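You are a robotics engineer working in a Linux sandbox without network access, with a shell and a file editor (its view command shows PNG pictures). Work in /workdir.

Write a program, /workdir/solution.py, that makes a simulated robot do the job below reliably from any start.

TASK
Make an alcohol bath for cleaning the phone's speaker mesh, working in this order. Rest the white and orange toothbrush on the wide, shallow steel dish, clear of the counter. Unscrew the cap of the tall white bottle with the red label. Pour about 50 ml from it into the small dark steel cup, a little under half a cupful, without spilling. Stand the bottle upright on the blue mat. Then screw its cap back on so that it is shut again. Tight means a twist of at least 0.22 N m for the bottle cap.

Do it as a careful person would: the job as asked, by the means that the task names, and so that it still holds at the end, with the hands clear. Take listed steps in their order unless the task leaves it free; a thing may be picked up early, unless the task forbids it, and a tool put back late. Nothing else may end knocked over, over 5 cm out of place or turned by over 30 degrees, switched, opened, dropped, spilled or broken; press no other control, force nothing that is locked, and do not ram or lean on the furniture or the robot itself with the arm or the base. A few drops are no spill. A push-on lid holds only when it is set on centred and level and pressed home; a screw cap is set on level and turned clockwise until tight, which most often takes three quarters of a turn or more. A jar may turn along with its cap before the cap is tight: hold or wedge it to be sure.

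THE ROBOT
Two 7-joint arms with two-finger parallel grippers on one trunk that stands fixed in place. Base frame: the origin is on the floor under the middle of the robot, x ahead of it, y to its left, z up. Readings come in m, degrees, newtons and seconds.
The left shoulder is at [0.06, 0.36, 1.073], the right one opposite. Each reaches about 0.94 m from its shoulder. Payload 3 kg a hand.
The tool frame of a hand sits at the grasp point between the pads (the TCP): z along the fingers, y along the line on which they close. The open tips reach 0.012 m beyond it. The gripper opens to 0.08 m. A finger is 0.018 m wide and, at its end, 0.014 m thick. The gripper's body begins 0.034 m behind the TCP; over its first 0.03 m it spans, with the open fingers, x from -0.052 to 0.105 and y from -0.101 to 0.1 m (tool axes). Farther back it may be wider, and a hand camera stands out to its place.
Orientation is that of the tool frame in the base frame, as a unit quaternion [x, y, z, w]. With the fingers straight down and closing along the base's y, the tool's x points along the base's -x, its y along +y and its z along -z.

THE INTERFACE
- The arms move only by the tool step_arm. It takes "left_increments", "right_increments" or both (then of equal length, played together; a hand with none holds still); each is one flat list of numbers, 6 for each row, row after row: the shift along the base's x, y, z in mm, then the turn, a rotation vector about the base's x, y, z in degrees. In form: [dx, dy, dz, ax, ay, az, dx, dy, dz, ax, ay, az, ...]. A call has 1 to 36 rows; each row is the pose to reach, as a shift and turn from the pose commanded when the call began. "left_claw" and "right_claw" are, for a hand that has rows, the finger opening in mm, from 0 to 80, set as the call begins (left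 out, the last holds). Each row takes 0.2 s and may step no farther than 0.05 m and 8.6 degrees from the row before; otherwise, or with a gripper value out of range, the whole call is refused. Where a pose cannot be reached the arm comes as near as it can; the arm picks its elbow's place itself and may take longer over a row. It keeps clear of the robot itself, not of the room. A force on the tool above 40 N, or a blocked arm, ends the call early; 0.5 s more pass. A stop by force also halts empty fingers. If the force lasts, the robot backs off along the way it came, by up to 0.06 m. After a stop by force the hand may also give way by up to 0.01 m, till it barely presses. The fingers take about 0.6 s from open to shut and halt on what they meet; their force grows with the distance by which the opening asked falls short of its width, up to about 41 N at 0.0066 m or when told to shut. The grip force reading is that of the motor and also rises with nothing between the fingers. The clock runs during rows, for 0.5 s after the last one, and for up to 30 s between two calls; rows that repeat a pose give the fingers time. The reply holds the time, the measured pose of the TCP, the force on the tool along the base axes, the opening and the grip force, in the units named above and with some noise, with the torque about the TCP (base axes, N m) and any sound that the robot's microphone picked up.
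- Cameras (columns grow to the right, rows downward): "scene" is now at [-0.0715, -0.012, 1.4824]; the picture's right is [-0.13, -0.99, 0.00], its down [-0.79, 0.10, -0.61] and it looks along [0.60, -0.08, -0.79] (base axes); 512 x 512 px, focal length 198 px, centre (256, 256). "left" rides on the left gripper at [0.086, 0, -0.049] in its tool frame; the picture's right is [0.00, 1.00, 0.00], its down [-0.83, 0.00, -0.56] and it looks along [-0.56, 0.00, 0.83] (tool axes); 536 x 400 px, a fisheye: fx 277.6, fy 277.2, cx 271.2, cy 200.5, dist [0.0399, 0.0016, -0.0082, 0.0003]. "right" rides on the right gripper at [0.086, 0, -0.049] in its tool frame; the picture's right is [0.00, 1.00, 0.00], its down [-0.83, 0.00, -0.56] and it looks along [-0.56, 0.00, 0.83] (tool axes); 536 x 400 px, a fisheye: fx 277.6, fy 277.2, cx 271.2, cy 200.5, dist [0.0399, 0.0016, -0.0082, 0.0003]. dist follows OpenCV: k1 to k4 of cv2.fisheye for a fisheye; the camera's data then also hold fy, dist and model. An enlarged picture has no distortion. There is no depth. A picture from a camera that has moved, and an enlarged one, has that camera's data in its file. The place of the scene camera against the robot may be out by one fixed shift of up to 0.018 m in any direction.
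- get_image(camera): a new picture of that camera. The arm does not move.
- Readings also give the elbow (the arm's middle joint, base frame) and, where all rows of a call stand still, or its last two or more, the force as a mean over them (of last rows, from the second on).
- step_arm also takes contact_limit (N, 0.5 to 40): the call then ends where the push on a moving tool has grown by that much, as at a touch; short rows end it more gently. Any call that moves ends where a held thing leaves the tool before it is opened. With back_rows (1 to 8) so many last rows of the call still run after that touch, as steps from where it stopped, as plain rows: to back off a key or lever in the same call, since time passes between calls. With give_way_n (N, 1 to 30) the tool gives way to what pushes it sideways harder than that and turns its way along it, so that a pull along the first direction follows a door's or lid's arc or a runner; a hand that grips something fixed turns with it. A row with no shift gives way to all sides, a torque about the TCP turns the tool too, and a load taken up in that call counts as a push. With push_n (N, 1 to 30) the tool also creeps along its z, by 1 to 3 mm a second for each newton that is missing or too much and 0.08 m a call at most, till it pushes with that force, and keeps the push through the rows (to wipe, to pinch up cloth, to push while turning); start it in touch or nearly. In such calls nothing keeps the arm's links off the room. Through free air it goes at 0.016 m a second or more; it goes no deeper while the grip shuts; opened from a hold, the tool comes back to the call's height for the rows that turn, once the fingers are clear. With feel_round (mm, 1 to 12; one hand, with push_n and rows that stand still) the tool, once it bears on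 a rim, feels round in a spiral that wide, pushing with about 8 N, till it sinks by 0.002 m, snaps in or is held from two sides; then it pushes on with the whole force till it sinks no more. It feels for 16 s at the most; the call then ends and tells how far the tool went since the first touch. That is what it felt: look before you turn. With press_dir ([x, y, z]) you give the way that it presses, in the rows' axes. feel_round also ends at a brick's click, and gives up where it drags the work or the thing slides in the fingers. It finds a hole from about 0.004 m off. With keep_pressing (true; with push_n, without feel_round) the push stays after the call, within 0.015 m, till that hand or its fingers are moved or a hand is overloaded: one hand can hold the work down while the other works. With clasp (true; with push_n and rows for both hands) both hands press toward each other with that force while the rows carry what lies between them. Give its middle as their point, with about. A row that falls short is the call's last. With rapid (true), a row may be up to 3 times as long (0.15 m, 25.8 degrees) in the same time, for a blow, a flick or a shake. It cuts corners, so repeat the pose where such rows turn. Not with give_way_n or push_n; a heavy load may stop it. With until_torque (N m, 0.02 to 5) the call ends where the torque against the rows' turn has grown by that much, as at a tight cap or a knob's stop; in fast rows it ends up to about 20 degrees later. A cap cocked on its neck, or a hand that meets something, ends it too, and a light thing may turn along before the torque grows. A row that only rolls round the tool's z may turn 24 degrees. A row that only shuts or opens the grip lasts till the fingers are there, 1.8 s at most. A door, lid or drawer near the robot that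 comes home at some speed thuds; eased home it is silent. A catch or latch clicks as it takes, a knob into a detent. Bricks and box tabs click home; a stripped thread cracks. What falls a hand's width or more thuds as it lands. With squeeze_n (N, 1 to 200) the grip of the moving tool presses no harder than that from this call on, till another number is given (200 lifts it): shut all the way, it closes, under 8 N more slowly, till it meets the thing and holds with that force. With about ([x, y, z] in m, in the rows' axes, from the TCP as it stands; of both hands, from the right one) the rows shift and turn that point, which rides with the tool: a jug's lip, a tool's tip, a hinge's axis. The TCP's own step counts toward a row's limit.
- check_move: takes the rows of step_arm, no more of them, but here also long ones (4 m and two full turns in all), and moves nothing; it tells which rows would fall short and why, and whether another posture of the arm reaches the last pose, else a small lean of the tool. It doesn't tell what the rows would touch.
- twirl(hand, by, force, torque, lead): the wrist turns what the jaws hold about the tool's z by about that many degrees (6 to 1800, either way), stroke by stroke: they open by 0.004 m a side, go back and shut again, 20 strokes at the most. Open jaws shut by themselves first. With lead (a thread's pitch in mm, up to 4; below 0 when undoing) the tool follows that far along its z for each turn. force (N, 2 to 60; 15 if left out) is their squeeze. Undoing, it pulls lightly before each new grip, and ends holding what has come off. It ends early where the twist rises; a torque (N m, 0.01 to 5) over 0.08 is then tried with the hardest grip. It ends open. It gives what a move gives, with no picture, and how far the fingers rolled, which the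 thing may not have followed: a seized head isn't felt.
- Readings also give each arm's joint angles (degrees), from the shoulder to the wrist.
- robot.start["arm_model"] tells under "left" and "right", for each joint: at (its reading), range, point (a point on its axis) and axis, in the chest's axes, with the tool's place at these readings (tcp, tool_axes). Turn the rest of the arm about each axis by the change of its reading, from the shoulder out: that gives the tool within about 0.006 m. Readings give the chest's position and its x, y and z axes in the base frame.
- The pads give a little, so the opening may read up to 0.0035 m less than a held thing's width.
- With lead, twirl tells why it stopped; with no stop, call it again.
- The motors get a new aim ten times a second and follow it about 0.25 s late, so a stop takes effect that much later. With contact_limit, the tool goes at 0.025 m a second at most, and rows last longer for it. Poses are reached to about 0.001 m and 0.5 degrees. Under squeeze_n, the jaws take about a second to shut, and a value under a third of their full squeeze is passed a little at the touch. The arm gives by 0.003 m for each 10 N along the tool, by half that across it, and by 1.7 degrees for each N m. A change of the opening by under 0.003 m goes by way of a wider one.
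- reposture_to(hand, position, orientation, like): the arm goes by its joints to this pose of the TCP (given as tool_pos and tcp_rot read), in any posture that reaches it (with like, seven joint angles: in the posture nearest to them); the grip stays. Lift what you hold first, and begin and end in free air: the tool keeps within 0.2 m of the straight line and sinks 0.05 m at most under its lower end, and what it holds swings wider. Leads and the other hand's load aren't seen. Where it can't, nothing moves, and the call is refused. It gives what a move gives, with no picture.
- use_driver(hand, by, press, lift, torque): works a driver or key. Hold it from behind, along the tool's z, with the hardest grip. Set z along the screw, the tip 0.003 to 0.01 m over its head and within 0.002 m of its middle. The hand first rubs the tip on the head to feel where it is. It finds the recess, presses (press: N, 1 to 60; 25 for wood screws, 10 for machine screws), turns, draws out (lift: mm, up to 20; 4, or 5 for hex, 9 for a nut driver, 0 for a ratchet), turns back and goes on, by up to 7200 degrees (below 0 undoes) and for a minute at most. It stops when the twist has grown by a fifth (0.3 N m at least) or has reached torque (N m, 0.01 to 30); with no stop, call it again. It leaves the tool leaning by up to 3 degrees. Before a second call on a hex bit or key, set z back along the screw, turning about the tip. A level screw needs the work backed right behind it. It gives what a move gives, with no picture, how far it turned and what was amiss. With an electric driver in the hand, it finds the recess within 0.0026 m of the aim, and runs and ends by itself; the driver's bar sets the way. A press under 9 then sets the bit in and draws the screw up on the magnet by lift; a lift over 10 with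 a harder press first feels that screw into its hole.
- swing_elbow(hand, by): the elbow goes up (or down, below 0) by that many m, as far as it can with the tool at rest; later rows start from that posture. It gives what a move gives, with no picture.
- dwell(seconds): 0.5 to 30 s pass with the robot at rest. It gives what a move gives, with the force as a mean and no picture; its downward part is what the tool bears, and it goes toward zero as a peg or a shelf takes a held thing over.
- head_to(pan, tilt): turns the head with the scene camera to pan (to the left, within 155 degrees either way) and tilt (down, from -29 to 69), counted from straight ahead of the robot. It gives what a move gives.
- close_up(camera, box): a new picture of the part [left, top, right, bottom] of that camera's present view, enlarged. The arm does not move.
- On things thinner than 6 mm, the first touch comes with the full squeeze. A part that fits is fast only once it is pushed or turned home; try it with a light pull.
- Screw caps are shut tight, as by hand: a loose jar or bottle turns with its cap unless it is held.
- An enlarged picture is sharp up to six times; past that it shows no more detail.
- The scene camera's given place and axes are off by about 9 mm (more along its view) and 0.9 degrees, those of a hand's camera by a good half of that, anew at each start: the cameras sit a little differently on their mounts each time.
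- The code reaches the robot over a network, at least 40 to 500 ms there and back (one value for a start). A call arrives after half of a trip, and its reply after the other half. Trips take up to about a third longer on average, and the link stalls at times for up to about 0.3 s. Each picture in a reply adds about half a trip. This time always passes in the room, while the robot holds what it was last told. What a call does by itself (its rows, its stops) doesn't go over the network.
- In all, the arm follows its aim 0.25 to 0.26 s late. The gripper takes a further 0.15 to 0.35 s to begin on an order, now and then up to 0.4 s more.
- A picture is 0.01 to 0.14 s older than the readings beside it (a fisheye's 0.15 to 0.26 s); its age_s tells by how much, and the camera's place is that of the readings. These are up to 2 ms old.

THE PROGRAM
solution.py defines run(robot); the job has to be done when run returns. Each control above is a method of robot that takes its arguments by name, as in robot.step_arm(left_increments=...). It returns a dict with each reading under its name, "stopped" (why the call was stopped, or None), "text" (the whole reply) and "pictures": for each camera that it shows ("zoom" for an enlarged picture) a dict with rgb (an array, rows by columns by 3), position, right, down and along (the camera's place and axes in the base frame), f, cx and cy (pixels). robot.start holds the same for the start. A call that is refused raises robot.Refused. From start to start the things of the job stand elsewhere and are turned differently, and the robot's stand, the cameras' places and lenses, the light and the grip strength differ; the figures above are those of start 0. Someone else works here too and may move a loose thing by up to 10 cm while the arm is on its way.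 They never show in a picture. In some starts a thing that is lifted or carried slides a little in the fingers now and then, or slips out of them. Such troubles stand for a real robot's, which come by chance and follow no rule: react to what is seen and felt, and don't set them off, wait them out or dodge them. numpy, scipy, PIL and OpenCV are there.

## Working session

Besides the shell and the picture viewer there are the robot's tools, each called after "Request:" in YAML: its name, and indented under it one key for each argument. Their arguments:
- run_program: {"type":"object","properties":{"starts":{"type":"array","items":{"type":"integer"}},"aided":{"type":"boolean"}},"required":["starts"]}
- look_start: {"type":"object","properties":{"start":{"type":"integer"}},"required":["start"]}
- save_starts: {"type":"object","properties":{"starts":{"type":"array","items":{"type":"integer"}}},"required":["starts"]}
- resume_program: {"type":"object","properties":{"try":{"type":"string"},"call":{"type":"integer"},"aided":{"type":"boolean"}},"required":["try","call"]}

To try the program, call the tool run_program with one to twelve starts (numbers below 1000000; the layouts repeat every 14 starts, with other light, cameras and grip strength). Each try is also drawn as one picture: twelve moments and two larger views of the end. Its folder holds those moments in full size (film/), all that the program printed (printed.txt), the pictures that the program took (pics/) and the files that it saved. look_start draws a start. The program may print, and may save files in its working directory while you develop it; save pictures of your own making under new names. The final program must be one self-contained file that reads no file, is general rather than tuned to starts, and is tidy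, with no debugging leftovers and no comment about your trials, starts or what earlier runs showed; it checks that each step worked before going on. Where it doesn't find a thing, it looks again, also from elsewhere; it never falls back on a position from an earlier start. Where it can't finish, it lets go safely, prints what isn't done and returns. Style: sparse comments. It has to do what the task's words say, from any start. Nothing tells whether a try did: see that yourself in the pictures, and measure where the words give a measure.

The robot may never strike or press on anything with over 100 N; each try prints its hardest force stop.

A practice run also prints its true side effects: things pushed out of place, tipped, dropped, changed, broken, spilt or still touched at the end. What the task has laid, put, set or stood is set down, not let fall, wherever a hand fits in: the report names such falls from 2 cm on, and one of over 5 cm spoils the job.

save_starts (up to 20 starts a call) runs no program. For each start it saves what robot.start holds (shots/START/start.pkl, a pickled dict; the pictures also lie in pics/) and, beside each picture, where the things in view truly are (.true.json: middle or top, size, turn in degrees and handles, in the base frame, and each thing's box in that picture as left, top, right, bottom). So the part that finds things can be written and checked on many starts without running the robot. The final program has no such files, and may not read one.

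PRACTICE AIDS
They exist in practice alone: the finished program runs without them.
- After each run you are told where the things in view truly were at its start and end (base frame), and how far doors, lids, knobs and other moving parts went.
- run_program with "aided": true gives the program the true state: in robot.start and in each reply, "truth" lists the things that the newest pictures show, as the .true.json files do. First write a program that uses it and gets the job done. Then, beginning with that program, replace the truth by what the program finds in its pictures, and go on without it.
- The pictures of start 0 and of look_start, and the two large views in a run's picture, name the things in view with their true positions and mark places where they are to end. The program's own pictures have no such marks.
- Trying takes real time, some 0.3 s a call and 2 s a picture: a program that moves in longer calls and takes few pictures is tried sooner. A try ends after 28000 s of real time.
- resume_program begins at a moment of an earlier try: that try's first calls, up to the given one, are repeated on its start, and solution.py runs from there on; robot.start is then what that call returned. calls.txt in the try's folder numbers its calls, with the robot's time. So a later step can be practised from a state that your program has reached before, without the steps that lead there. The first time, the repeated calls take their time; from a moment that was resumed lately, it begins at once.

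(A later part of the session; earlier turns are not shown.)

View /workdir/v/b.png

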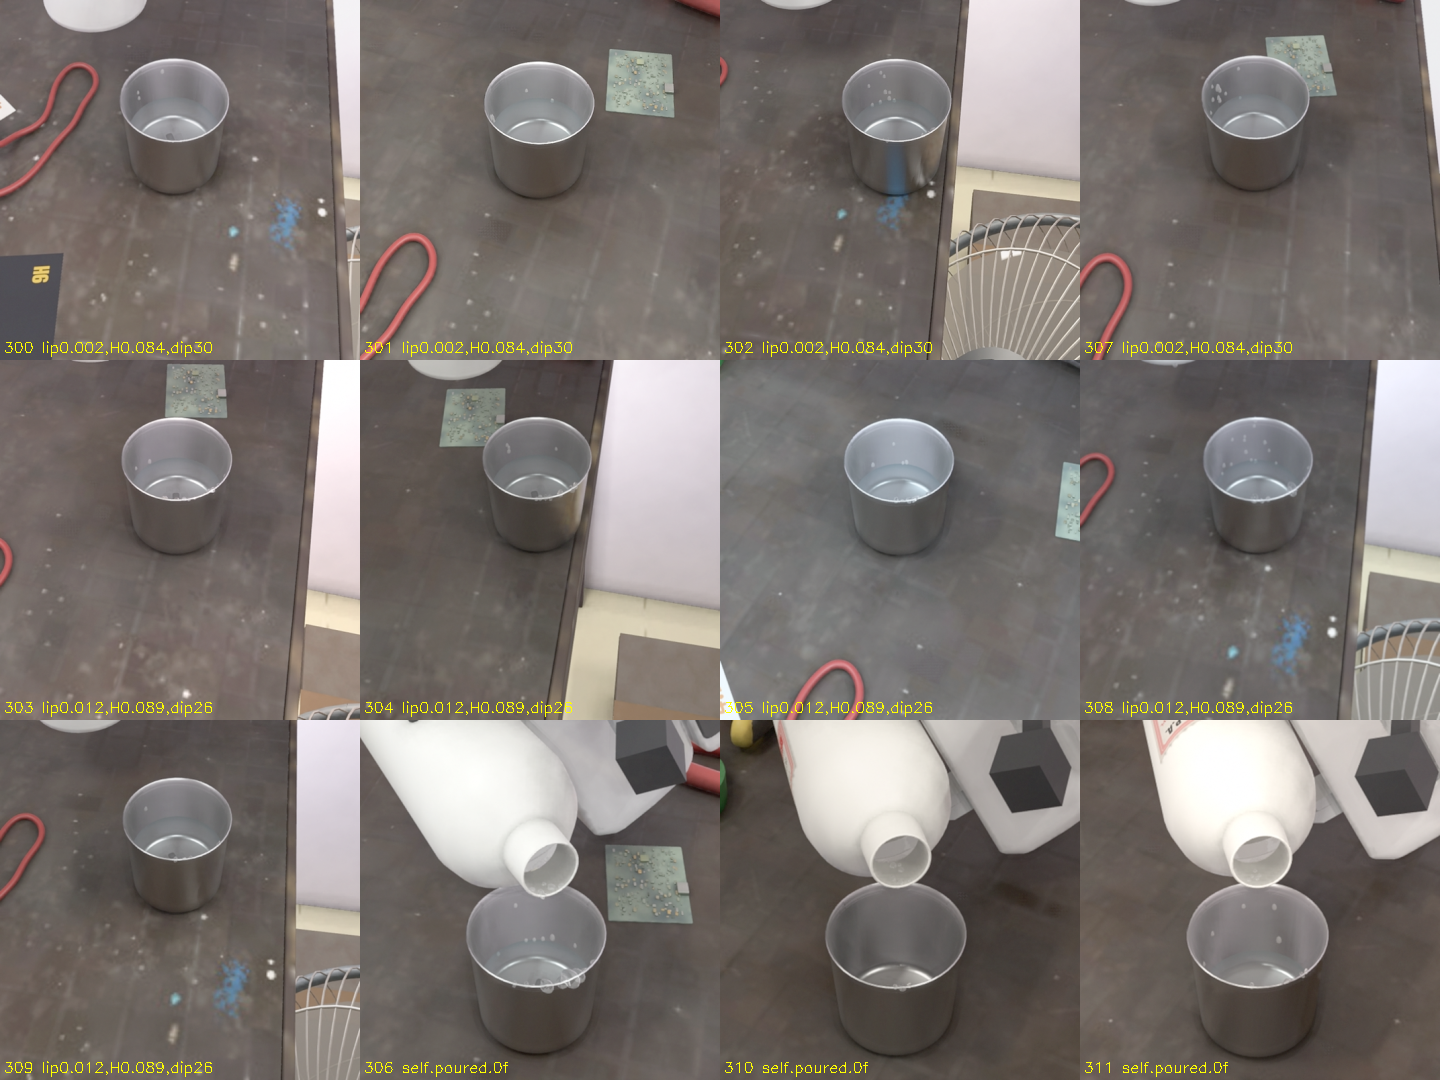

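```bash
cd /workdir && ls && ls dev && cat mk.sh && wc -l dev/p*.py && cat dev/p6_job.py
```

```text
dev
dev_bak_0250
dev_bak_0510
dev_bak_0800
dev_bak_2340
lg.sh
mk.sh
pics
res.sh
runs
shots
show_truth.py
solution.py
solution_029.py
start0
sum.sh
v
xp.sh
base0.py
cups.py
exp1.py
exp2.py
exp3.py
exp4.py
film2.py
flow.py
hooks1.py
inject.py
kin.py
log.py
p1_geom.py
p2_view.py
p3_find.py
p4_fit.py
p5_rig.py
p6_job.py
pf.py
pourfilm.py
resume.py
run1.py
run2.py
search1.py
sheet.py
sheet2.py
stages.py
t1.py
t10.py
t11.py
t12.py
t13.py
t14.py
t15.py
t16.py
t17.py
t18.py
t2.py
t3.py
t4.py
t5.py
t6.py
t7.py
t8.py
t9.py
tail.py
tools.py
wet.py
wet2.py
x_dose.py
x_gap.py
x_pour.py
#!/bin/bash
cd /workdir; cat dev/p[0-9]_*.py "$@" > solution.py; [ $# -gt 0 ] && sed -i "s/^        self.poured = seen$/        print('POURED', round(seen, 1), round(felt, 1), round(self.full, 2), round(self.tilt, 2))\n&/" solution.py; python3 -c "import ast;ast.parse(open('solution.py').read())"; wc -l solution.py
   81 dev/p1_geom.py
  166 dev/p2_view.py
  146 dev/p3_find.py
  142 dev/p4_fit.py
  134 dev/p5_rig.py
  691 dev/p6_job.py
   15 dev/pf.py
   12 dev/pourfilm.py
 1387 total
SHOULDERS = {'left': np.array([0.06, 0.36, 1.073]), 'right': np.array([0.06, -0.36, 1.073])}
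AREAS = {'left': np.array([0.64, 0.12, 0.8]), 'right': np.array([0.60, -0.33, 0.8])}
BENCH = np.array([0.3, -0.75]), np.array([1.05, 0.45])
SURVEY = [(0.05, -0.03, -45, 8, 0.40), (0, 0.04, 0, -5, 0.48), (0.04, 0.04, 55, 8, 0.40),
          (-0.06, -0.02, 15, 30, 0.36), (0, 0, 0, 20, 0.43)]        # shift, yaw, lean, distance
SIDE_POSTURE = [-25, 20, 10, 140, 100, 80, 15]
LOW_HOLD, HIGH_HOLD = np.array([[-0.075, 0, 0.004], [-0.115, 0, 0.004]])    # the bottle's foot in the tool frame
CAP_REACH, CAP_GRIP, PITCH = 0.73, 0.004, 3
POUR_YAW, POUR_DIP, POUR_HEIGHT, OVER_CUP = 40, 20, 0.092, 0.062
DOSE, ML_WEIGHT = 50, 0.0077                                        # ml, and N for each
BRUSH_LEAN, MAT_YAW = 15, 75


def tilt_step(volume):
    """The degrees by which to tip the bottle further when the cup holds this much."""
    return float(np.clip((DOSE - volume) / 25, 0.4, 0.9))


class Bench(Rig):
    """Finds the things and keeps their last known places."""

    def __init__(self, robot):
        super().__init__(robot)
        self.level, self.place, self.tail = 0.8, {}, None
        self.views, self.outline, self.blue = [], None, None

    def survey(self):
        views = {hand: [self.camera(hand)] for hand in AREAS}
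        levels = {}
        for shift in (0, -0.06, 0.06):
            for dx, dy, yaw, lean, distance in SURVEY:
                self.go_both(*(viewpoint(area + [dx, dy + shift, 0], fingers_down(yaw, lean), distance)
                               for area in AREAS.values()))
                for hand in AREAS:
                    views[hand].insert(0, self.look(hand))
            for hand, area in AREAS.items():
                result = calibrate(views[hand], area, counter_level(views[hand], area))
                if result:
                    self.mount[hand], levels[hand] = result
            if len(levels) == 2 and abs(levels['left'] - levels['right']) < 0.004:
                break
        else:
            raise Trouble('the cameras could not be calibrated')
        self.level = (levels['left'] + levels['right']) / 2
        self.views = views['left'] + views['right']
        for name in ('mat', 'brush', 'dish', 'bottle', 'cup'):
            self.spot(name, self.views, *BENCH)

    def spot(self, name, views, low, high):
        """Notes the thing's place if the views show it within these bounds."""
        found = getattr(self, 'spot_' + name)(views, low, high)
        if found is not None:
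            self.place[name] = at_height(found, self.level)
        return found is not None

    def spot_mat(self, views, low, high):
        grid = Grid(low, high, 0.003)
        found = find_mat(views, grid, self.level)
        if found is None:
            return None
        self.outline, self.blue = found[0], (grid, found[1])
        return (self.outline.min(0) + self.outline.max(0)) / 2

    def spot_brush(self, views, low, high):
        middle, tail, score = find_brush(views, Grid(low - 0.08, high + 0.08, 0.0025), self.level)
        if score < 0.5:
            return None
        self.tail = tail
        return middle

    def spot_dish(self, views, low, high):
        centre, score = find_rings(views, Grid(low - 0.06, high + 0.06, 0.002), self.level + DISH_H, DISH_R)[0]
        return centre if score > 0.3 else None

    def spot_bottle(self, views, low, high):
        if 'bottle' in self.place:
            foot, share = fit_bottle(views, self.place['bottle'])
            if share > 0.33 and flat_distance(foot, self.place['bottle']) < 0.012:
                return foot
        foot, score = find_bottle(views, Grid(low, high, 0.005), self.level)
        if score < 0.4:
            return None
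        foot, share = fit_bottle(views, foot)
        return foot if share > 0.3 else None

    def spot_cup(self, views, low, high):
        for centre, score in find_rings(views, Grid(low - 0.03, high + 0.03, 0.0015), self.level + CUP_H, CUP_R, 4):
            rim = self.fit_rim(views[-1].hand, centre)[0] if score > 0.35 else None
            if rim is not None:
                return rim
        return None

    def fit_rim(self, hand, rim):
        """The middle of the cup's bright rim, if a close-up shows it about here, and that close-up."""
        view = self.zoom(hand, rim + 0.028 * UP, 0.15)
        rim, share = find_ring(view, rim, CUP_R, 'line', 0.009, moves=np.eye(3)[:2])
        return rim if share > 0.5 else None, view

    def glance(self, hand, name):
        """Looks for the thing round its last place without moving."""
        near, reach = self.place[name][:2], 0.28 if name == 'mat' else 0.14
        return self.spot(name, [self.look(hand)], near - reach, near + reach)

    def seek(self, hand, name):
        """Looks for the thing from several sides above its last place, then over the whole bench."""
        spots = [self.place[name]] if name in self.place else []
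        spots += [AREAS[hand] + [0, dy, 0] for dy in (0, -0.15, 0.15)]
        self.go(hand, (at_height(self.pose(hand)[0], max(self.pose(hand)[0][2], self.level + 0.27)), None))
        for target in spots:
            views = []
            for side in (0, 40, -40):
                yaw = bearing(target - SHOULDERS[hand]) + side
                self.follow(hand, [viewpoint(target, fingers_down(yaw, 8), 0.41)])
                views.append(self.look(hand))
                if len(views) > 1 and self.spot(name, views, target[:2] - 0.22, target[:2] + 0.22):
                    return
        raise Trouble(f'the {name} was not found')

    def refind(self, hand, name):
        if name not in self.place or not self.glance(hand, name):
            self.seek(hand, name)


class Job(Bench):
    def __init__(self, robot):
        super().__init__(robot)
        self.yaw, self.hold = None, None
        self.stand, self.sound_grip = None, False       # yaw and hold at which the bottle last stood
        self.tilt, self.raised, self.full, self.poured = 0, 0, None, 0

    def park(self):
        p = self.pose('left')[0]
        self.go('left', (at_height(p, max(p[2], self.level + 0.28)), None),
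                viewpoint(AREAS['left'] + [-0.04, 0.04, 0], fingers_down(-50, 12), 0.42))

    # The brush

    def lay_brush(self):
        for _ in range(5):
            for name in ('dish', 'brush'):
                if name not in self.place:
                    self.seek('left', name)
            if self.pick_brush():
                self.put_brush()
                if self.brush_on_dish():
                    return self.park()
            self.grip('left', 36)
            self.seek('left', 'brush')
        raise Trouble('the toothbrush would not stay on the dish')

    def brush_grip(self, rise):
        yaw = bearing(self.tail)
        yaw = yaw - 180 if 40 < yaw < 160 else yaw
        return self.place['brush'] + (0.0175 + rise) * UP, fingers_down(yaw, BRUSH_LEAN)

    def pick_brush(self):
        for _ in range(4):
            for rise in (0.12, 0.05):
                before = self.place['brush']
                self.go('left', self.brush_grip(rise), claw=36)
                if not self.glance('left', 'brush'):
                    return False
                if flat_distance(before, self.place['brush']) > 0.015:
                    break
            else:
                self.go('left', self.brush_grip(0.015), step=0.02)
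                self.follow('left', [self.brush_grip(-0.007)], step=0.0015, contact_limit=3)
                self.go('left', (self.pose('left')[0] + 0.002 * UP, None))
                return 0.003 < self.grip('left', 0) < 0.024
        return False

    def dish_grip(self, rise, slope):
        """One end of the brush on the dish's floor, the other over its far rim."""
        outward = bearing(self.place['dish'] - SHOULDERS['left'])
        point = self.place['dish'] + 0.032 * heading(outward) + (0.019 + 0.09 * np.sin(np.radians(slope)) + rise) * UP
        return point, fingers_down(outward + 180, BRUSH_LEAN + slope)

    def put_brush(self):
        self.follow('left', [(self.pose('left')[0] + 0.03 * UP, None)], step=0.01)
        for _ in range(4):
            before = self.place['dish']
            slope = 17 if flat_distance(before, SHOULDERS['left']) < 0.86 else 27
            p, r = self.dish_grip(0.04, slope)
            here = self.pose('left')[0]
            stopped = self.follow('left', [(at_height(0.8 * here + 0.2 * p, p[2]), None), (p, r)], step=0.025, spin=6)
            if self.width('left') < 0.003:
                return
            if stopped:
                raise Trouble(f'the toothbrush could not be brought to the dish ({stopped})')
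            self.refind('left', 'dish')
            if flat_distance(before, self.place['dish']) < 0.012:
                break
        else:
            raise Trouble('the dish did not stay in one place')
        self.follow('left', [self.dish_grip(0.02, slope)], step=0.01)
        self.follow('left', [self.dish_grip(-0.006, slope)], step=0.0015, contact_limit=2.5)
        self.grip('left', 36)
        self.go('left', (self.pose('left')[0] + 0.03 * UP, None), step=0.01)

    def brush_on_dish(self):
        views, dish = [], self.place['dish']
        self.go('left', (at_height(self.pose('left')[0], self.level + 0.13), None))
        for side in (-0.05, 0.05):
            outward = bearing(dish - SHOULDERS['left'])
            p, r = viewpoint(dish, fingers_down(outward + 180, 48), 0.25)
            self.follow('left', [(p + side * r[:, 1], r)])
            views.append(self.look('left'))
        self.spot('dish', views, dish[:2] - 0.14, dish[:2] + 0.14)
        area, height = orange_in_dish(views, self.place['dish'])
        return area > 0.00006 and height < 0.058

    # The bottle

    def side_grip(self, foot, back=0.0):
        r = fingers_level(self.yaw)
        return foot - r @ (self.hold + [0, 0, back]), r

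    def cup_in_way(self, foot, yaw):
        offset = self.place['cup'] - foot
        return offset @ heading(yaw) < 0.04 and abs(offset @ heading(yaw + 90)) < 0.15

    def easy_yaw(self, foot):
        """A way for the fingers that leaves the right wrist neither too near the shoulder nor too far."""
        return next((yaw for yaw in range(45, 90, 5)
                     if flat_distance(foot - 0.33 * heading(yaw), SHOULDERS['right']) > 0.27), 90)

    def take_bottle(self):
        self.refind('right', 'cup')
        self.refind('right', 'bottle')
        for _ in range(6):
            foot = self.place['bottle']
            self.yaw = self.easy_yaw(foot)
            self.hold = HIGH_HOLD if self.cup_in_way(foot, self.yaw) else LOW_HOLD
            above = at_height(self.side_grip(foot, 0.12)[0], self.level + 0.27)
            self.repose('right', above, fingers_down(self.yaw + 180, 70), SIDE_POSTURE)
            for back in (0.12, 0.065, 0):
                if not self.glance('right', 'bottle'):
                    self.back_out(0)
                    self.seek('right', 'bottle')
                    break
                if flat_distance(foot, self.place['bottle']) > 0.015:
                    self.back_out(0)
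                    break
                goal = self.side_grip(self.place['bottle'], back)
                if back:
                    self.go('right', goal, step=0.025, claw=80)
                else:
                    self.go('right', self.side_grip(self.place['bottle'], 0.055), step=0.01)
                    self.follow('right', [goal], step=0.006, contact_limit=3)
            else:
                if self.close_on_bottle():
                    return
                self.back_out(0.07)
        raise Trouble('the bottle could not be gripped')

    def close_on_bottle(self):
        self.grip('right', 0)
        self.stand, self.sound_grip = (self.yaw, self.hold), True
        return self.holds_bottle()

    def holds_bottle(self):
        return 0.066 < self.width('right') < 0.076

    def back_out(self, distance):
        self.grip('right', 80)
        p, r = self.pose('right')
        p = p - distance * r[:, 2]
        self.go('right', (p, r), (at_height(p, self.level + 0.27), r), step=0.025)

    def held_foot(self):
        p, r = self.pose('right')
        return p + r @ self.hold

    def work_spot(self):
        """A bare place on the counter where the left hand reaches the cap and the right one fits low."""
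        grid = Grid(*BENCH, 0.005)
        points = grid.points(self.level)
        rims = [self.place[name] + radius * spokes(UP, 12)
                for name, radius in (('bottle', BOTTLE_R + 0.006), ('cup', CUP_R), ('dish', DISH_R))]
        cost = 4 * clutter_map(self.views, grid, self.level) + np.linalg.norm(points - self.place['bottle'], axis=-1)
        cost += 50 * np.maximum(BOTTLE_R - depth_in(points, np.vstack([self.outline] + rims)), 0)
        cost += 50 * np.maximum(BOTTLE_R + 0.008 + depth_in(points, self.outline), 0)
        cost += 20 * np.maximum(np.linalg.norm((points - SHOULDERS['left'])[..., :2], axis=-1) - CAP_REACH, 0)
        for spot, _ in grid.peaks(-cost, self.level, 40, 0.008):
            for yaw in range(50, 20, -5):
                if not self.cup_in_way(spot, yaw) and flat_distance(spot, self.place['cup']) > 0.1:
                    return spot, yaw
        raise Trouble('there is no free place to open the bottle')

    def check_bottle(self):
        """Notes where the bottle sits in the fingers."""
        if not self.holds_bottle():
            raise Slipped('the bottle slipped out of the fingers')
        hold, score = fit_grip(self.look('right'), *self.pose('right'))
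        if score > 0.38:
            self.hold = hold
        if self.sound_grip and (-self.hold[0] > min(0.045 - self.stand[1][0], 0.135) or self.hold[2] > 0.0105):
            self.sound_grip = False
            raise Slipped('the bottle kept sliding in the fingers')
< truncated lines 383-432 >
...    way = [self.place['cup'] + 0.125 * heading(a) + OVER_CUP * UP for a in (55, 0)]
        for spot in way if y > foot[1] else way[::-1]:
            if (spot[1] - y) * (foot[1] - spot[1]) > 0:
                self.carry(spot, POUR_YAW)
        self.carry(foot, yaw)

    def set_down(self, spot, hold):
        """Stands the bottle on the spot below it, lets it settle on its foot and grips it again."""
        self.follow('right', [self.side_grip(spot - 0.03 * UP)], step=0.002, contact_limit=3)
        if self.wait(1) > 1.2:
            self.follow('right', [(self.pose('right')[0] - 0.004 * UP, None)], step=0.001, contact_limit=3)
        self.place['bottle'] = at_height(self.held_foot(), spot[2])
        self.grip('right', 80)
        self.hold = hold
        self.go('right', self.side_grip(self.place['bottle']), step=0.01)
        if not self.close_on_bottle():
            raise Slipped('the bottle was lost as it was set down')

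    def put_back(self):
        spot, (yaw, hold), self.sound_grip = self.place['bottle'], self.stand, False
        if flat_distance(self.held_foot(), spot) > 0.02:
            self.travel(spot + 0.03 * UP, yaw)
        self.set_down(at_height(self.held_foot(), spot[2]), hold)

    def bring_near(self):
        spot, yaw = self.work_spot()
        self.lift(0.03)
        self.sound_grip = False
        self.carry(spot + 0.03 * UP, yaw)
        self.set_down(spot, LOW_HOLD)

    # The cap

    def find_top(self, height, radius, feature):
        """The middle of the cap or the mouth; looks from two opposite sides cancel the camera's error."""
        centre = self.place['bottle'] + height * UP
        for rise in (0.055, 0.08):
            fits = []
            for yaw in (-210, -30) if wrist_yaw(self.pose('left')[1]) < -120 else (-30, -210):
                self.go('left', (centre + rise * UP, fingers_down(yaw)), step=0.03)
                fits.append(find_ring(self.zoom('left', centre, 0.07), centre, radius, feature, 0.012))
            found = [c for c, share in fits if share > 0.6 and abs(c[2] - centre[2]) < 0.006]
            if found and flat_distance(found[0], found[-1]) < 0.005:
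                return np.mean(found, 0)
        return None

    def holds_cap(self):
        return 0.028 < self.width('left') < 0.036

    def unscrew(self):
        for _ in range(4):
            top = self.find_top(CAP_TOP, CAP_R, 'fall')
            if top is None:
                raise Trouble('the cap was not found on the bottle')
            self.go('left', (top + 0.02 * UP, None))
            self.follow('left', [(top - CAP_GRIP * UP, None)], step=0.003, contact_limit=4)
            self.call('twirl', hand='left', by=-900, force=40, lead=-PITCH)
            self.go('left', (self.pose('left')[0] + 0.05 * UP, None), step=0.005)
            if self.holds_cap():
                return self.find_mouth_top()
            self.grip('left', 50)
        raise Trouble('the cap did not come off')

    def find_mouth_top(self):
        mouth = self.find_top(BOTTLE_H, MOUTH_R, 'rise')
        if mouth is None:
            raise Trouble('the open mouth was not seen')
        return mouth

    def open_bottle(self):
        self.take_bottle()
        self.handle(self.bring_near)
        self.go('left', (self.place['bottle'] + 0.28 * UP, fingers_down(-170)), claw=50)
        self.unscrew()

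    def seat_cap(self, mouth):
        """Lowers the cap over the neck, feeling round for it if it lands on the rim."""
        r, rim = fingers_down(-120), mouth + (CAP_H - CAP_GRIP) * UP
        self.go('left', (mouth + 0.055 * UP, r), (rim + 0.008 * UP, r), step=0.02)
        for _ in range(5):
            if not self.holds_cap():
                raise Trouble('the cap slipped out of the fingers')
            self.trim('left', rim + 0.006 * UP, r)
            self.follow('left', [(rim - 0.014 * UP, r)], step=0.001, contact_limit=3)
            if self.pose('left')[0][2] > rim[2] - 0.007:
                self.call('step_arm', left_increments=[0] * 12, push_n=5, feel_round=4)
            if self.pose('left')[0][2] < rim[2] - 0.007:
                break
        self.grip('left', 44)

    def screw_on(self, mouth):
        """True if the cap came tight and sits home."""
        self.seat_cap(mouth)
        shut = mouth + (CAP_TOP - BOTTLE_H) * UP
        self.follow('left', [(shut + (0.002 - CAP_GRIP) * UP, None)], step=0.002, contact_limit=3)
        for _ in range(2):
            reply = self.call('twirl', hand='left', by=1080, force=30, torque=0.35, lead=PITCH)
            tight = 'torque asked' in (reply['stopped'] or '')
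            if tight:
                break
        self.grip('left', 55)
        self.go('left', (self.pose('left')[0] + 0.05 * UP, None), step=0.01)
        top = self.find_top(CAP_TOP, CAP_R, 'fall')
        return tight and top is not None and top[2] < shut[2] + 0.003

    def shut_bottle(self):
        self.go('left', (self.place['bottle'] + 0.28 * UP, None))
        mouth = self.find_mouth_top()
        for attempt in range(3):
            if self.screw_on(self.unscrew() if attempt else mouth):
                break
        else:
            raise Trouble('the cap would not sit home and tight')
        self.park()
        self.back_out(0.07)
        if not self.glance('left', 'bottle') and not self.glance('right', 'bottle'):
            self.seek('left', 'bottle')
        if flat_distance(self.place['bottle'], mouth) > 0.03:
            raise Trouble('the bottle did not stay in its place')

    # The pour

    def watch_cup(self):
        """Takes the left camera to where it sees the cup's far wall; False if it does not see the cup."""
        for _ in range(3):
            cup = self.place['cup']
            far = flat_distance(cup, SHOULDERS['left'])
            yaw = bearing(cup - SHOULDERS['left']) - np.interp(far, [0.9, 1.05], [25, 8])
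            away = max(far - 0.69, 0.3)
            r = fingers_down(yaw, -28)
            eye = cup - away * heading(yaw) + (CUP_H + 1.04 * away) * UP
            self.follow('left', [(eye - r @ CAMERA, r)])
            if not (self.read_cup() or self.glance('left', 'cup')):
                return False
            if flat_distance(cup, self.place['cup']) < 0.02:
                return True
        return False

    def read_cup(self):
        """A close-up of the cup and the lip above it, if the rim is still about where it was."""
        rim, view = self.fit_rim('left', self.place['cup'] + CUP_H * UP)
        if rim is None:
            return None
        self.place['cup'] = at_height(rim, self.level)
        return view

    def pour_grip(self, tilt, back=0.0):
        """The bottle tipped to the left of the fingers; at no `back` its lip is low over the cup when level.

        The fingers dip as it tips, which keeps the gripper's body off the counter.
        """
        grip, depth, cosine = -self.hold[0], self.hold[2], np.cos(np.radians(tilt))
        along = (BOTTLE_H - grip - 0.004 + back) * heading(POUR_YAW + 90) + depth * heading(POUR_YAW)
        rise = self.raised + back + max((grip - 0.06) * cosine, (grip - BOTTLE_H) * cosine)
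        r = turn(heading(POUR_YAW), -tilt) @ fingers_level(POUR_YAW + POUR_DIP * min(tilt / 60, 1))
        return self.place['cup'] - along + (POUR_HEIGHT + rise) * UP, r

    def find_mouth(self, view=None):
        """Notes where the mouth sits in the right hand, in case the bottle has slid or turned."""
        p, r = self.pose('right')
        mouth, reach = self.held_foot() + BOTTLE_H * r[:, 0], 0.008 if view else 0.03
        view = view or self.zoom('left', mouth, 0.11)
        mouth, share = find_ring(view, mouth, MOUTH_R, 'rise', reach, r[:, 0], r.T[[0, 2]])
        if share > 0.4:
            self.hold = (mouth - p) @ r - [BOTTLE_H, 0, 0]
        return share > 0.4

    def on_aim(self, view):
        """True if the close-up shows the cup, and the mouth where it pours into it."""
        if not (view and self.find_mouth(view)):
            return False
        return flat_distance(self.pour_grip(90)[0], self.pose('right')[0]) < 0.006

    def beside_cup(self, back=0.03):
        p, r = self.pour_grip(0, back)
        return at_height(p + r @ self.hold, self.level + OVER_CUP)

    def tip_up(self):
        upright = self.pose('right')[1][2, 0]
        if upright < 0.98:
            way = [self.pour_grip(60, 0.02)] if upright < 0.5 else []
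            self.go('right', *way, self.pour_grip(0, 0.03), step=0.01, spin=4)
            self.check_bottle()

    def aim(self, tilt):
        """Tips the bottle to just short of pouring, checking cup and mouth on the way."""
        aside = 0.03
        for _ in range(6):
            self.tip_up()
            if not self.watch_cup():
                aside = min(aside + 0.06, 0.15)
                self.carry(self.beside_cup(aside), POUR_YAW)
                continue
            self.carry(self.beside_cup(), POUR_YAW)
            if not self.read_cup():
                continue
            self.go('right', self.pour_grip(tilt - 12, 0.02), spin=4)
            self.check_bottle()
            if self.find_mouth() and self.read_cup():
                if self.follow('right', [self.pour_grip(tilt)], step=0.004, spin=2, contact_limit=4):
                    self.raised += 0.015
                    continue
                self.trim('right', *self.pour_grip(tilt))
                view = self.read_cup()
                if self.on_aim(view):
                    return view
        raise Trouble('the bottle could not be brought over the cup')

    def tip(self, tilt, spin=0.5):
        """Tips the bottle over the cup, and gives the tilt that it reached."""
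        self.follow('right', [self.pour_grip(tilt)], spin=spin)
        return float(np.degrees(np.arccos(self.pose('right')[1][2, 0])))

    def wall(self, view):
        return far_wall(view, self.place['cup'] + CUP_H * UP)

    def gauge(self, view, before):
        return max(cup_volume(before, self.wall(view)), self.poured)

    def weigh(self, seconds):
        """The millilitres that the bottle has lost."""
        return (self.full - self.wait(seconds)) / ML_WEIGHT

    def run_out(self, before):
        """Pours one helping and tips back; True if the bottle had stopped running by itself."""
        felt, levels, spent = [], [], False
        self.tilt = self.tip(self.tilt)
        while not spent and self.tilt < 110:
            felt.append(self.weigh(1))
            view = self.read_cup()
            if not self.on_aim(view):
                break
            levels.append(max(self.gauge(view, before), np.mean(felt[-6:]) - 15 - 50 / len(felt)))
            if levels[-1] > DOSE - 1.5:
                break
            steady = len(levels) > 2 and np.ptp(levels[-3:]) < 2.6
            dry = len(levels) > 1 and max(levels) < 1
            if dry or steady and 30 < levels[-1] < DOSE - 4:
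                self.tilt, levels = self.tip(self.tilt + tilt_step(levels[-1])), []
            else:
                spent = steady or len(levels) > 7
        self.tip(self.tilt - 4, spin=1.5)
        return spent

    def measure(self, before):
        """Notes the amount in the cup from its settled level, unless the bottle's weight says otherwise."""
        felt, view = self.weigh(8), self.read_cup()
        seen = self.gauge(view, before) if view else np.inf
        if seen > DOSE - 4 or abs(seen - felt) > 25:
            felt = (self.weigh(30) + self.weigh(30)) / 2
            seen = seen if abs(seen - felt) < 15 else felt
        self.poured = seen
        return view

    def fill_cup(self):
        if self.stand[1] is HIGH_HOLD:
            self.bring_near()
        self.travel(self.beside_cup(), POUR_YAW)
        dry = float(np.interp(self.wait(5), [2.6, 5], [81, 40]))
        self.tilt, view = max(self.tilt, dry), None
        for _ in range(16):
            if not self.on_aim(view):
                before = self.wall(self.aim(dry))
            self.full = self.full or (self.wait(30) + self.wait(30)) / 2
            spent = self.run_out(before)
            view = self.measure(before)
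            if self.poured > DOSE - 4:
                return
            if spent:
                self.tilt += tilt_step(self.poured)

    def pour(self):
        self.handle(self.fill_cup)
        if self.poured < DOSE - 15:
            raise Trouble(f'the cup holds only about {self.poured:.0f} ml')
        if self.poured > DOSE + 15:
            print('Not done right: too much was poured.')

    # The mat

    def mat_spot(self):
        grid, inside = self.blue
        points = grid.points(self.level)
        worth = np.minimum(inside, 0.055) - 0.15 * np.linalg.norm(points - self.place['mat'], axis=-1)
        worth += 0.5 * np.minimum(np.linalg.norm(points - self.place['dish'], axis=-1), 0.2)
        return grid.peaks(worth, self.level + MAT_H / 2, 1, 0.01)[0][0]

    def bring_to_mat(self):
        self.tip_up()
        self.park()
        self.refind('left', 'mat')
        for _ in range(3):
            spot = self.mat_spot()
            self.travel(spot + 0.035 * UP, MAT_YAW)
            if self.glance('left', 'mat') and depth_in(spot, self.outline) > BOTTLE_R:
                return self.set_down(spot, LOW_HOLD)
        raise Trouble('no place on the mat was reached')

    def stand_bottle(self):
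        self.handle(self.bring_to_mat)

    # Giving up

    def free_right(self):
        if self.holds_bottle():
            self.put_back()
        if self.pose('right')[0][2] < self.level + 0.2:
            self.back_out(0.07)

    def free_left(self):
        if self.state['left_finger_force'] > 10 and self.width('left') > 0.003:
            self.park()
            spot = self.place['mat'] + [-0.04, 0.11, 0]
            self.go('left', (spot + 0.28 * UP, fingers_down(-90)), (spot + 0.05 * UP, None), step=0.025)
            self.follow('left', [(spot, None)], step=0.002, contact_limit=3)
        self.grip('left', 55)
        self.park()

    def let_go(self):
        """Sets down what is held and clears the hands."""
        for free in (self.free_right, self.free_left):
            try:
                free()
            except (Trouble, self.robot.Refused) as trouble:
                print(f'A hand could not be cleared: {trouble}.')


def run(robot):
    job = Job(robot)
    steps = [('finding the things', job.survey),
             ('resting the toothbrush on the dish', job.lay_brush),
             ('opening the bottle', job.open_bottle),
             ('pouring 50 ml into the cup', job.pour),
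             ('standing the bottle on the mat', job.stand_bottle),
             ('shutting the bottle', job.shut_bottle)]
    for i, (_, step) in enumerate(steps):
        try:
            step()
        except (Trouble, robot.Refused) as trouble:
            job.let_go()
            print(f'Stopped: {trouble}. Not done: {", ".join(name for name, _ in steps[i:])}.')
            return
    print(f'Done: the cup holds about {job.poured:.0f} ml.')
```

```bash
cd /workdir && cat dev/x_gap.py && cat dev/p5_rig.py && cat dev/p1_geom.py
```

```text
import sys, traceback
VARS = [dict(lip=0.012, H=0.089, dip=26), dict(lip=0.002, H=0.084, dip=30)]
VAR = {}
def pour_grip(self, tilt, back=0.0):
    grip, depth, cosine = -self.hold[0], self.hold[2], np.cos(np.radians(tilt))
    pivot = BOTTLE_H - VAR['lip'] - CUP_R
    r = turn(heading(POUR_YAW), -tilt) @ fingers_level(POUR_YAW + VAR['dip'] * min(tilt / 60, 1))
    along = (BOTTLE_H - grip - VAR['lip'] + back) * heading(POUR_YAW + 90) + depth * r[:, 2]
    rise = self.raised + back + max((grip - 0.06) * cosine - 0.0055, (grip - pivot) * cosine)
    return self.place['cup'] - along + (VAR['H'] + rise) * UP, r
Job.pour_grip = pour_grip
OUT = []
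_wait = Rig.wait
Rig.wait = lambda self, s: _wait(self, min(s, 4))
def weigh(self, s):
    self.wait(s); return 0
Job.weigh = weigh
def measure(self, before):
    self.wait(4); view = self.read_cup()
    if view: self.poured = self.gauge(view, before)
    OUT.append(f'P{self.poured:.0f}'); return view
Job.measure = measure
_gauge = Job.gauge
def gauge(self, *a):
    v = _gauge(self, *a); OUT.append(f'{v:.0f}'); return v
Job.gauge = gauge
_tip = Job.tip
def tip(self, t, **k):
    r = _tip(self, t, **k); OUT.append(f'@{r:.1f}'); return r
Job.tip = tip
_aim = Job.aim
def aim(self, t):
    OUT.append('AIM'); v = _aim(self, t); OUT.append(f'raised {self.raised} q{[round(x) for x in self.state["right_joint angles"]]}')
    self.tilt = max(self.tilt, 85); return v
Job.aim = aim
def run(robot):
    T = {t['name']: t for t in robot.start.get('truth') or []}
    VAR.update(VARS[PICK(robot, T) % len(VARS)])
    job = Job(robot)
    try:
        job.survey(); job.open_bottle(); job.pour()
        job.tip_up(); job.zoom('left', job.place['cup'], 0.2)
    except Exception:
        traceback.print_exc(file=sys.stdout)
    print(VAR, ' '.join(OUT))
def PICK(robot, T):
    return int(robot.start['pictures']['scene']['rgb'].astype(np.int64).sum())
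class Rig:
    """Moves and pictures, with the latest readings at hand."""

    def __init__(self, robot):
        self.robot, self.state = robot, robot.start
        self.mount = {'left': np.zeros(6), 'right': np.zeros(6)}
        self.lens = {hand: (robot.start['pictures'][hand], self.pose(hand)) for hand in self.mount}

    def call(self, name, **arguments):
        reply = getattr(self.robot, name)(**arguments)
        if 'left_tool_pos' in reply:
            self.state = reply
        return reply

    def pose(self, hand):
        return np.array(self.state[hand + '_tool_pos']), Rotation.from_quat(self.state[hand + '_tcp_rot']).as_matrix()

    def width(self, hand):
        return self.state[hand + '_gripper_width']

    def wait(self, seconds):
        """Rests, and gives the weight that the right hand bore meanwhile."""
        return -self.call('dwell', seconds=seconds)['right_mean force'][2]

    def rows(self, hand, poses):
        p, r = self.pose(hand)
        return [round(float(x), 3) for q, s in poses for x in (*(q - p) * 1000, *rotvec(s @ r.T))]

    def course(self, hand, way, step, spin, count=None):
        """Poses through the waypoints that set off and arrive gently; None keeps a place or a rotation."""
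        poses = [self.pose(hand)]
        for p, r in way:
            p0, r0 = poses[-1]
            p, r = p0 if p is None else np.array(p, float), r0 if r is None else r
            sweep = wrist_yaw(r) - wrist_yaw(r0)
            if hand == 'left' and abs(sweep) > 150:
                poses.append(((p0 + p) / 2, turn(UP, sweep / 2) @ r0))
            poses.append((p, r))
        turns = [rotvec(b[1] @ a[1].T) for a, b in zip(poses, poses[1:])]
        lengths = [max(np.linalg.norm(b[0] - a[0]) / step, np.linalg.norm(t) / spin, 1e-6)
                   for a, b, t in zip(poses, poses[1:], turns)]
        marks = np.r_[0, np.cumsum(lengths)]
        count = count or int(np.ceil(marks[-1] + min(marks[-1], 2)))
        pace = np.minimum(np.minimum(np.arange(count), np.arange(count)[::-1]) + 1, 3)
        course = []
        for s in np.cumsum(pace) / pace.sum() * marks[-1]:
            i = min(np.searchsorted(marks, s), len(lengths)) - 1
            part = (s - marks[i]) / lengths[i]
            course.append((poses[i][0] + part * (poses[i + 1][0] - poses[i][0]),
                           Rotation.from_rotvec(turns[i] * part, degrees=True).as_matrix() @ poses[i][1]))
        return course

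    def follow(self, hand, way, step=0.04, spin=7.5, claw=None, **options):
        """Goes through the waypoints; gives the reason if it was stopped on the way."""
        course = self.course(hand, way, step, spin)
        if claw is not None:
            options[hand + '_claw'] = claw
        while course:
            start = self.pose(hand)[1]
            wide = [i for i, (_, r) in enumerate(course) if np.linalg.norm(rotvec(r @ start.T)) > 160]
            count = min([34] + wide)
            part, course = course[:count], course[count:]
            reply = self.call('step_arm', **{hand + '_increments': self.rows(hand, part + part[-1:] * 2)}, **options)
            if reply['stopped']:
                return reply['stopped']
            miss, skew = self.error(hand, *part[-1])
            if miss > 0.012 or skew > 4:
                return f'fell short by {miss * 1000:.0f} mm and {skew:.0f} degrees'
        return None

    def error(self, hand, p, r):
        now = self.pose(hand)
        return np.linalg.norm(now[0] - p), np.linalg.norm(rotvec(now[1] @ r.T))

    def go(self, hand, *way, **options):
        stopped = self.follow(hand, way, **options)
        if stopped:
            raise Trouble(f'the {hand} arm did not arrive ({stopped})')

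    def go_both(self, left, right):
        goals = {'left': left, 'right': right}
        count = max(len(self.course(hand, [goal], 0.04, 7.5)) for hand, goal in goals.items())
        courses = {hand: self.course(hand, [goal], 0.04, 7.5, min(count, 33)) for hand, goal in goals.items()}
        self.call('step_arm', **{hand + '_increments': self.rows(hand, c + c[-1:] * 3) for hand, c in courses.items()})

    def trim(self, hand, p, r):
        """Takes out what a move left over."""
        for _ in range(3):
            miss, skew = self.error(hand, p, r)
            if miss < 0.0006 and skew < 0.4:
                return
            self.go(hand, (p, r))

    def repose(self, hand, p, r, like):
        reply = self.call('reposture_to', hand=hand, position=[float(x) for x in p],
                          orientation=Rotation.from_matrix(r).as_quat().tolist(), like=like)
        if reply['stopped']:
            raise Trouble(f'the {hand} arm could not change its posture ({reply["stopped"]})')

    def grip(self, hand, opening):
        self.call('step_arm', **{hand + '_increments': [0] * 18, hand + '_claw': opening})
        return self.width(hand)

    def still(self, hand, name, **arguments):
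        """A picture taken with the hand at rest."""
        before = self.camera(hand).data
        for _ in range(4):
            picture = self.call(name, camera=hand, **arguments)['pictures']['zoom' if arguments else hand]
            if np.linalg.norm(picture['position'] - before['position']) < 0.0012:
                break
            before = picture
            self.wait(1)
        return picture

    def look(self, hand):
        return View(self.still(hand, 'get_image'), hand, self.mount[hand])

    def camera(self, hand):
        """The hand's camera where it is now, with its first picture in place of a new one."""
        (picture, (p0, r0)), (p, r) = self.lens[hand], self.pose(hand)
        moved = {k: r @ r0.T @ picture[k] for k in ('right', 'down', 'along')}
        moved['position'] = p + r @ r0.T @ (picture['position'] - p0)
        return View({**picture, **moved}, hand, self.mount[hand])

    def zoom(self, hand, point, size):
        """A close-up, about `size` m wide, round the point."""
        camera = self.camera(hand)
        height, width = camera.rgb.shape[:2]
        half = min(max(size / 2 * camera.f[0] / np.linalg.norm(point - camera.eye), 22), height / 2 - 1)
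        x, y = np.clip(camera.project(point), half, [width - half, height - half])
        box = [int(x - half), int(y - half), int(x + half), int(y + half)]
        return View(self.still(hand, 'close_up', box=box), hand, self.mount[hand])


"""Alcohol bath: brush into the dish, bottle opened, 50 ml poured, bottle stood on the mat and shut.

The right hand holds the bottle from the side. The left hand moves the brush, works the cap
and watches the pour. All places come from the hand cameras, which are calibrated first.
"""
import cv2
import numpy as np
from scipy import ndimage
from scipy.optimize import least_squares
from scipy.spatial import ConvexHull
from scipy.spatial.transform import Rotation

UP = np.array([0.0, 0.0, 1.0])
CAMERA = np.array([0.086, 0.0, -0.049])     # hand camera in the tool frame
SIGHT = np.array([-0.56, 0.0, 0.83])

# Sizes of the things, in m.
BOTTLE_R, BOTTLE_H, MOUTH_R = 0.0362, 0.186, 0.01235
PROFILE = [0.135, 0.146, 0.152, 0.160, 0.168], [BOTTLE_R, 0.0338, 0.0303, 0.0243, 0.0136]   # height, radius
CAP_R, CAP_H, CAP_TOP = 0.0164, 0.019, 0.189
CUP_R, CUP_H = 0.0313, 0.052
CUP_FLOOR, CUP_FLOOR_R, CUP_TAPER = 0.002, 0.0269, 0.065
DISH_R, DISH_H = 0.074, 0.042
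BRUSH_PATCH, MAT_H = 0.066, 0.004           # from the brush's waist to its orange tail


class Trouble(Exception):
    """A step failed and could not be put right."""


class Slipped(Trouble):
    """The bottle has left the fingers or sits badly in them."""


def unit(v):
    return np.asarray(v, float) / np.linalg.norm(v, axis=-1, keepdims=True)


def turn(axis, degrees):
    return Rotation.from_rotvec(unit(axis) * np.radians(degrees)).as_matrix()


def rotvec(matrix):
    return Rotation.from_matrix(matrix).as_rotvec(degrees=True)


def heading(degrees):
    return np.array([np.cos(np.radians(degrees)), np.sin(np.radians(degrees)), 0.0])


def bearing(v):
    return float(np.degrees(np.arctan2(v[1], v[0])))


def at_height(p, z):
    return np.array([p[0], p[1], z], float)


def flat_distance(a, b):
    return float(np.hypot(a[0] - b[0], a[1] - b[1]))


def fingers_down(yaw, lean=0.0):
    """Camera on the side opposite to `yaw`; a positive lean lifts the camera."""
    return turn(UP, yaw) @ turn([0, 1, 0], lean) @ np.diag([-1.0, 1.0, -1.0])


def wrist_yaw(rotation):
    """The yaw of `fingers_down`, counted the way that the wrist has room to turn."""
    return (bearing(rotation[:, 1]) + 150) % 360 - 240


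def fingers_level(yaw):
    """Fingers level toward `yaw`, camera on top."""
    return fingers_down(yaw + 180, 90)


def viewpoint(target, rotation, distance):
    return np.asarray(target) - rotation @ (CAMERA + distance * SIGHT), rotation
```

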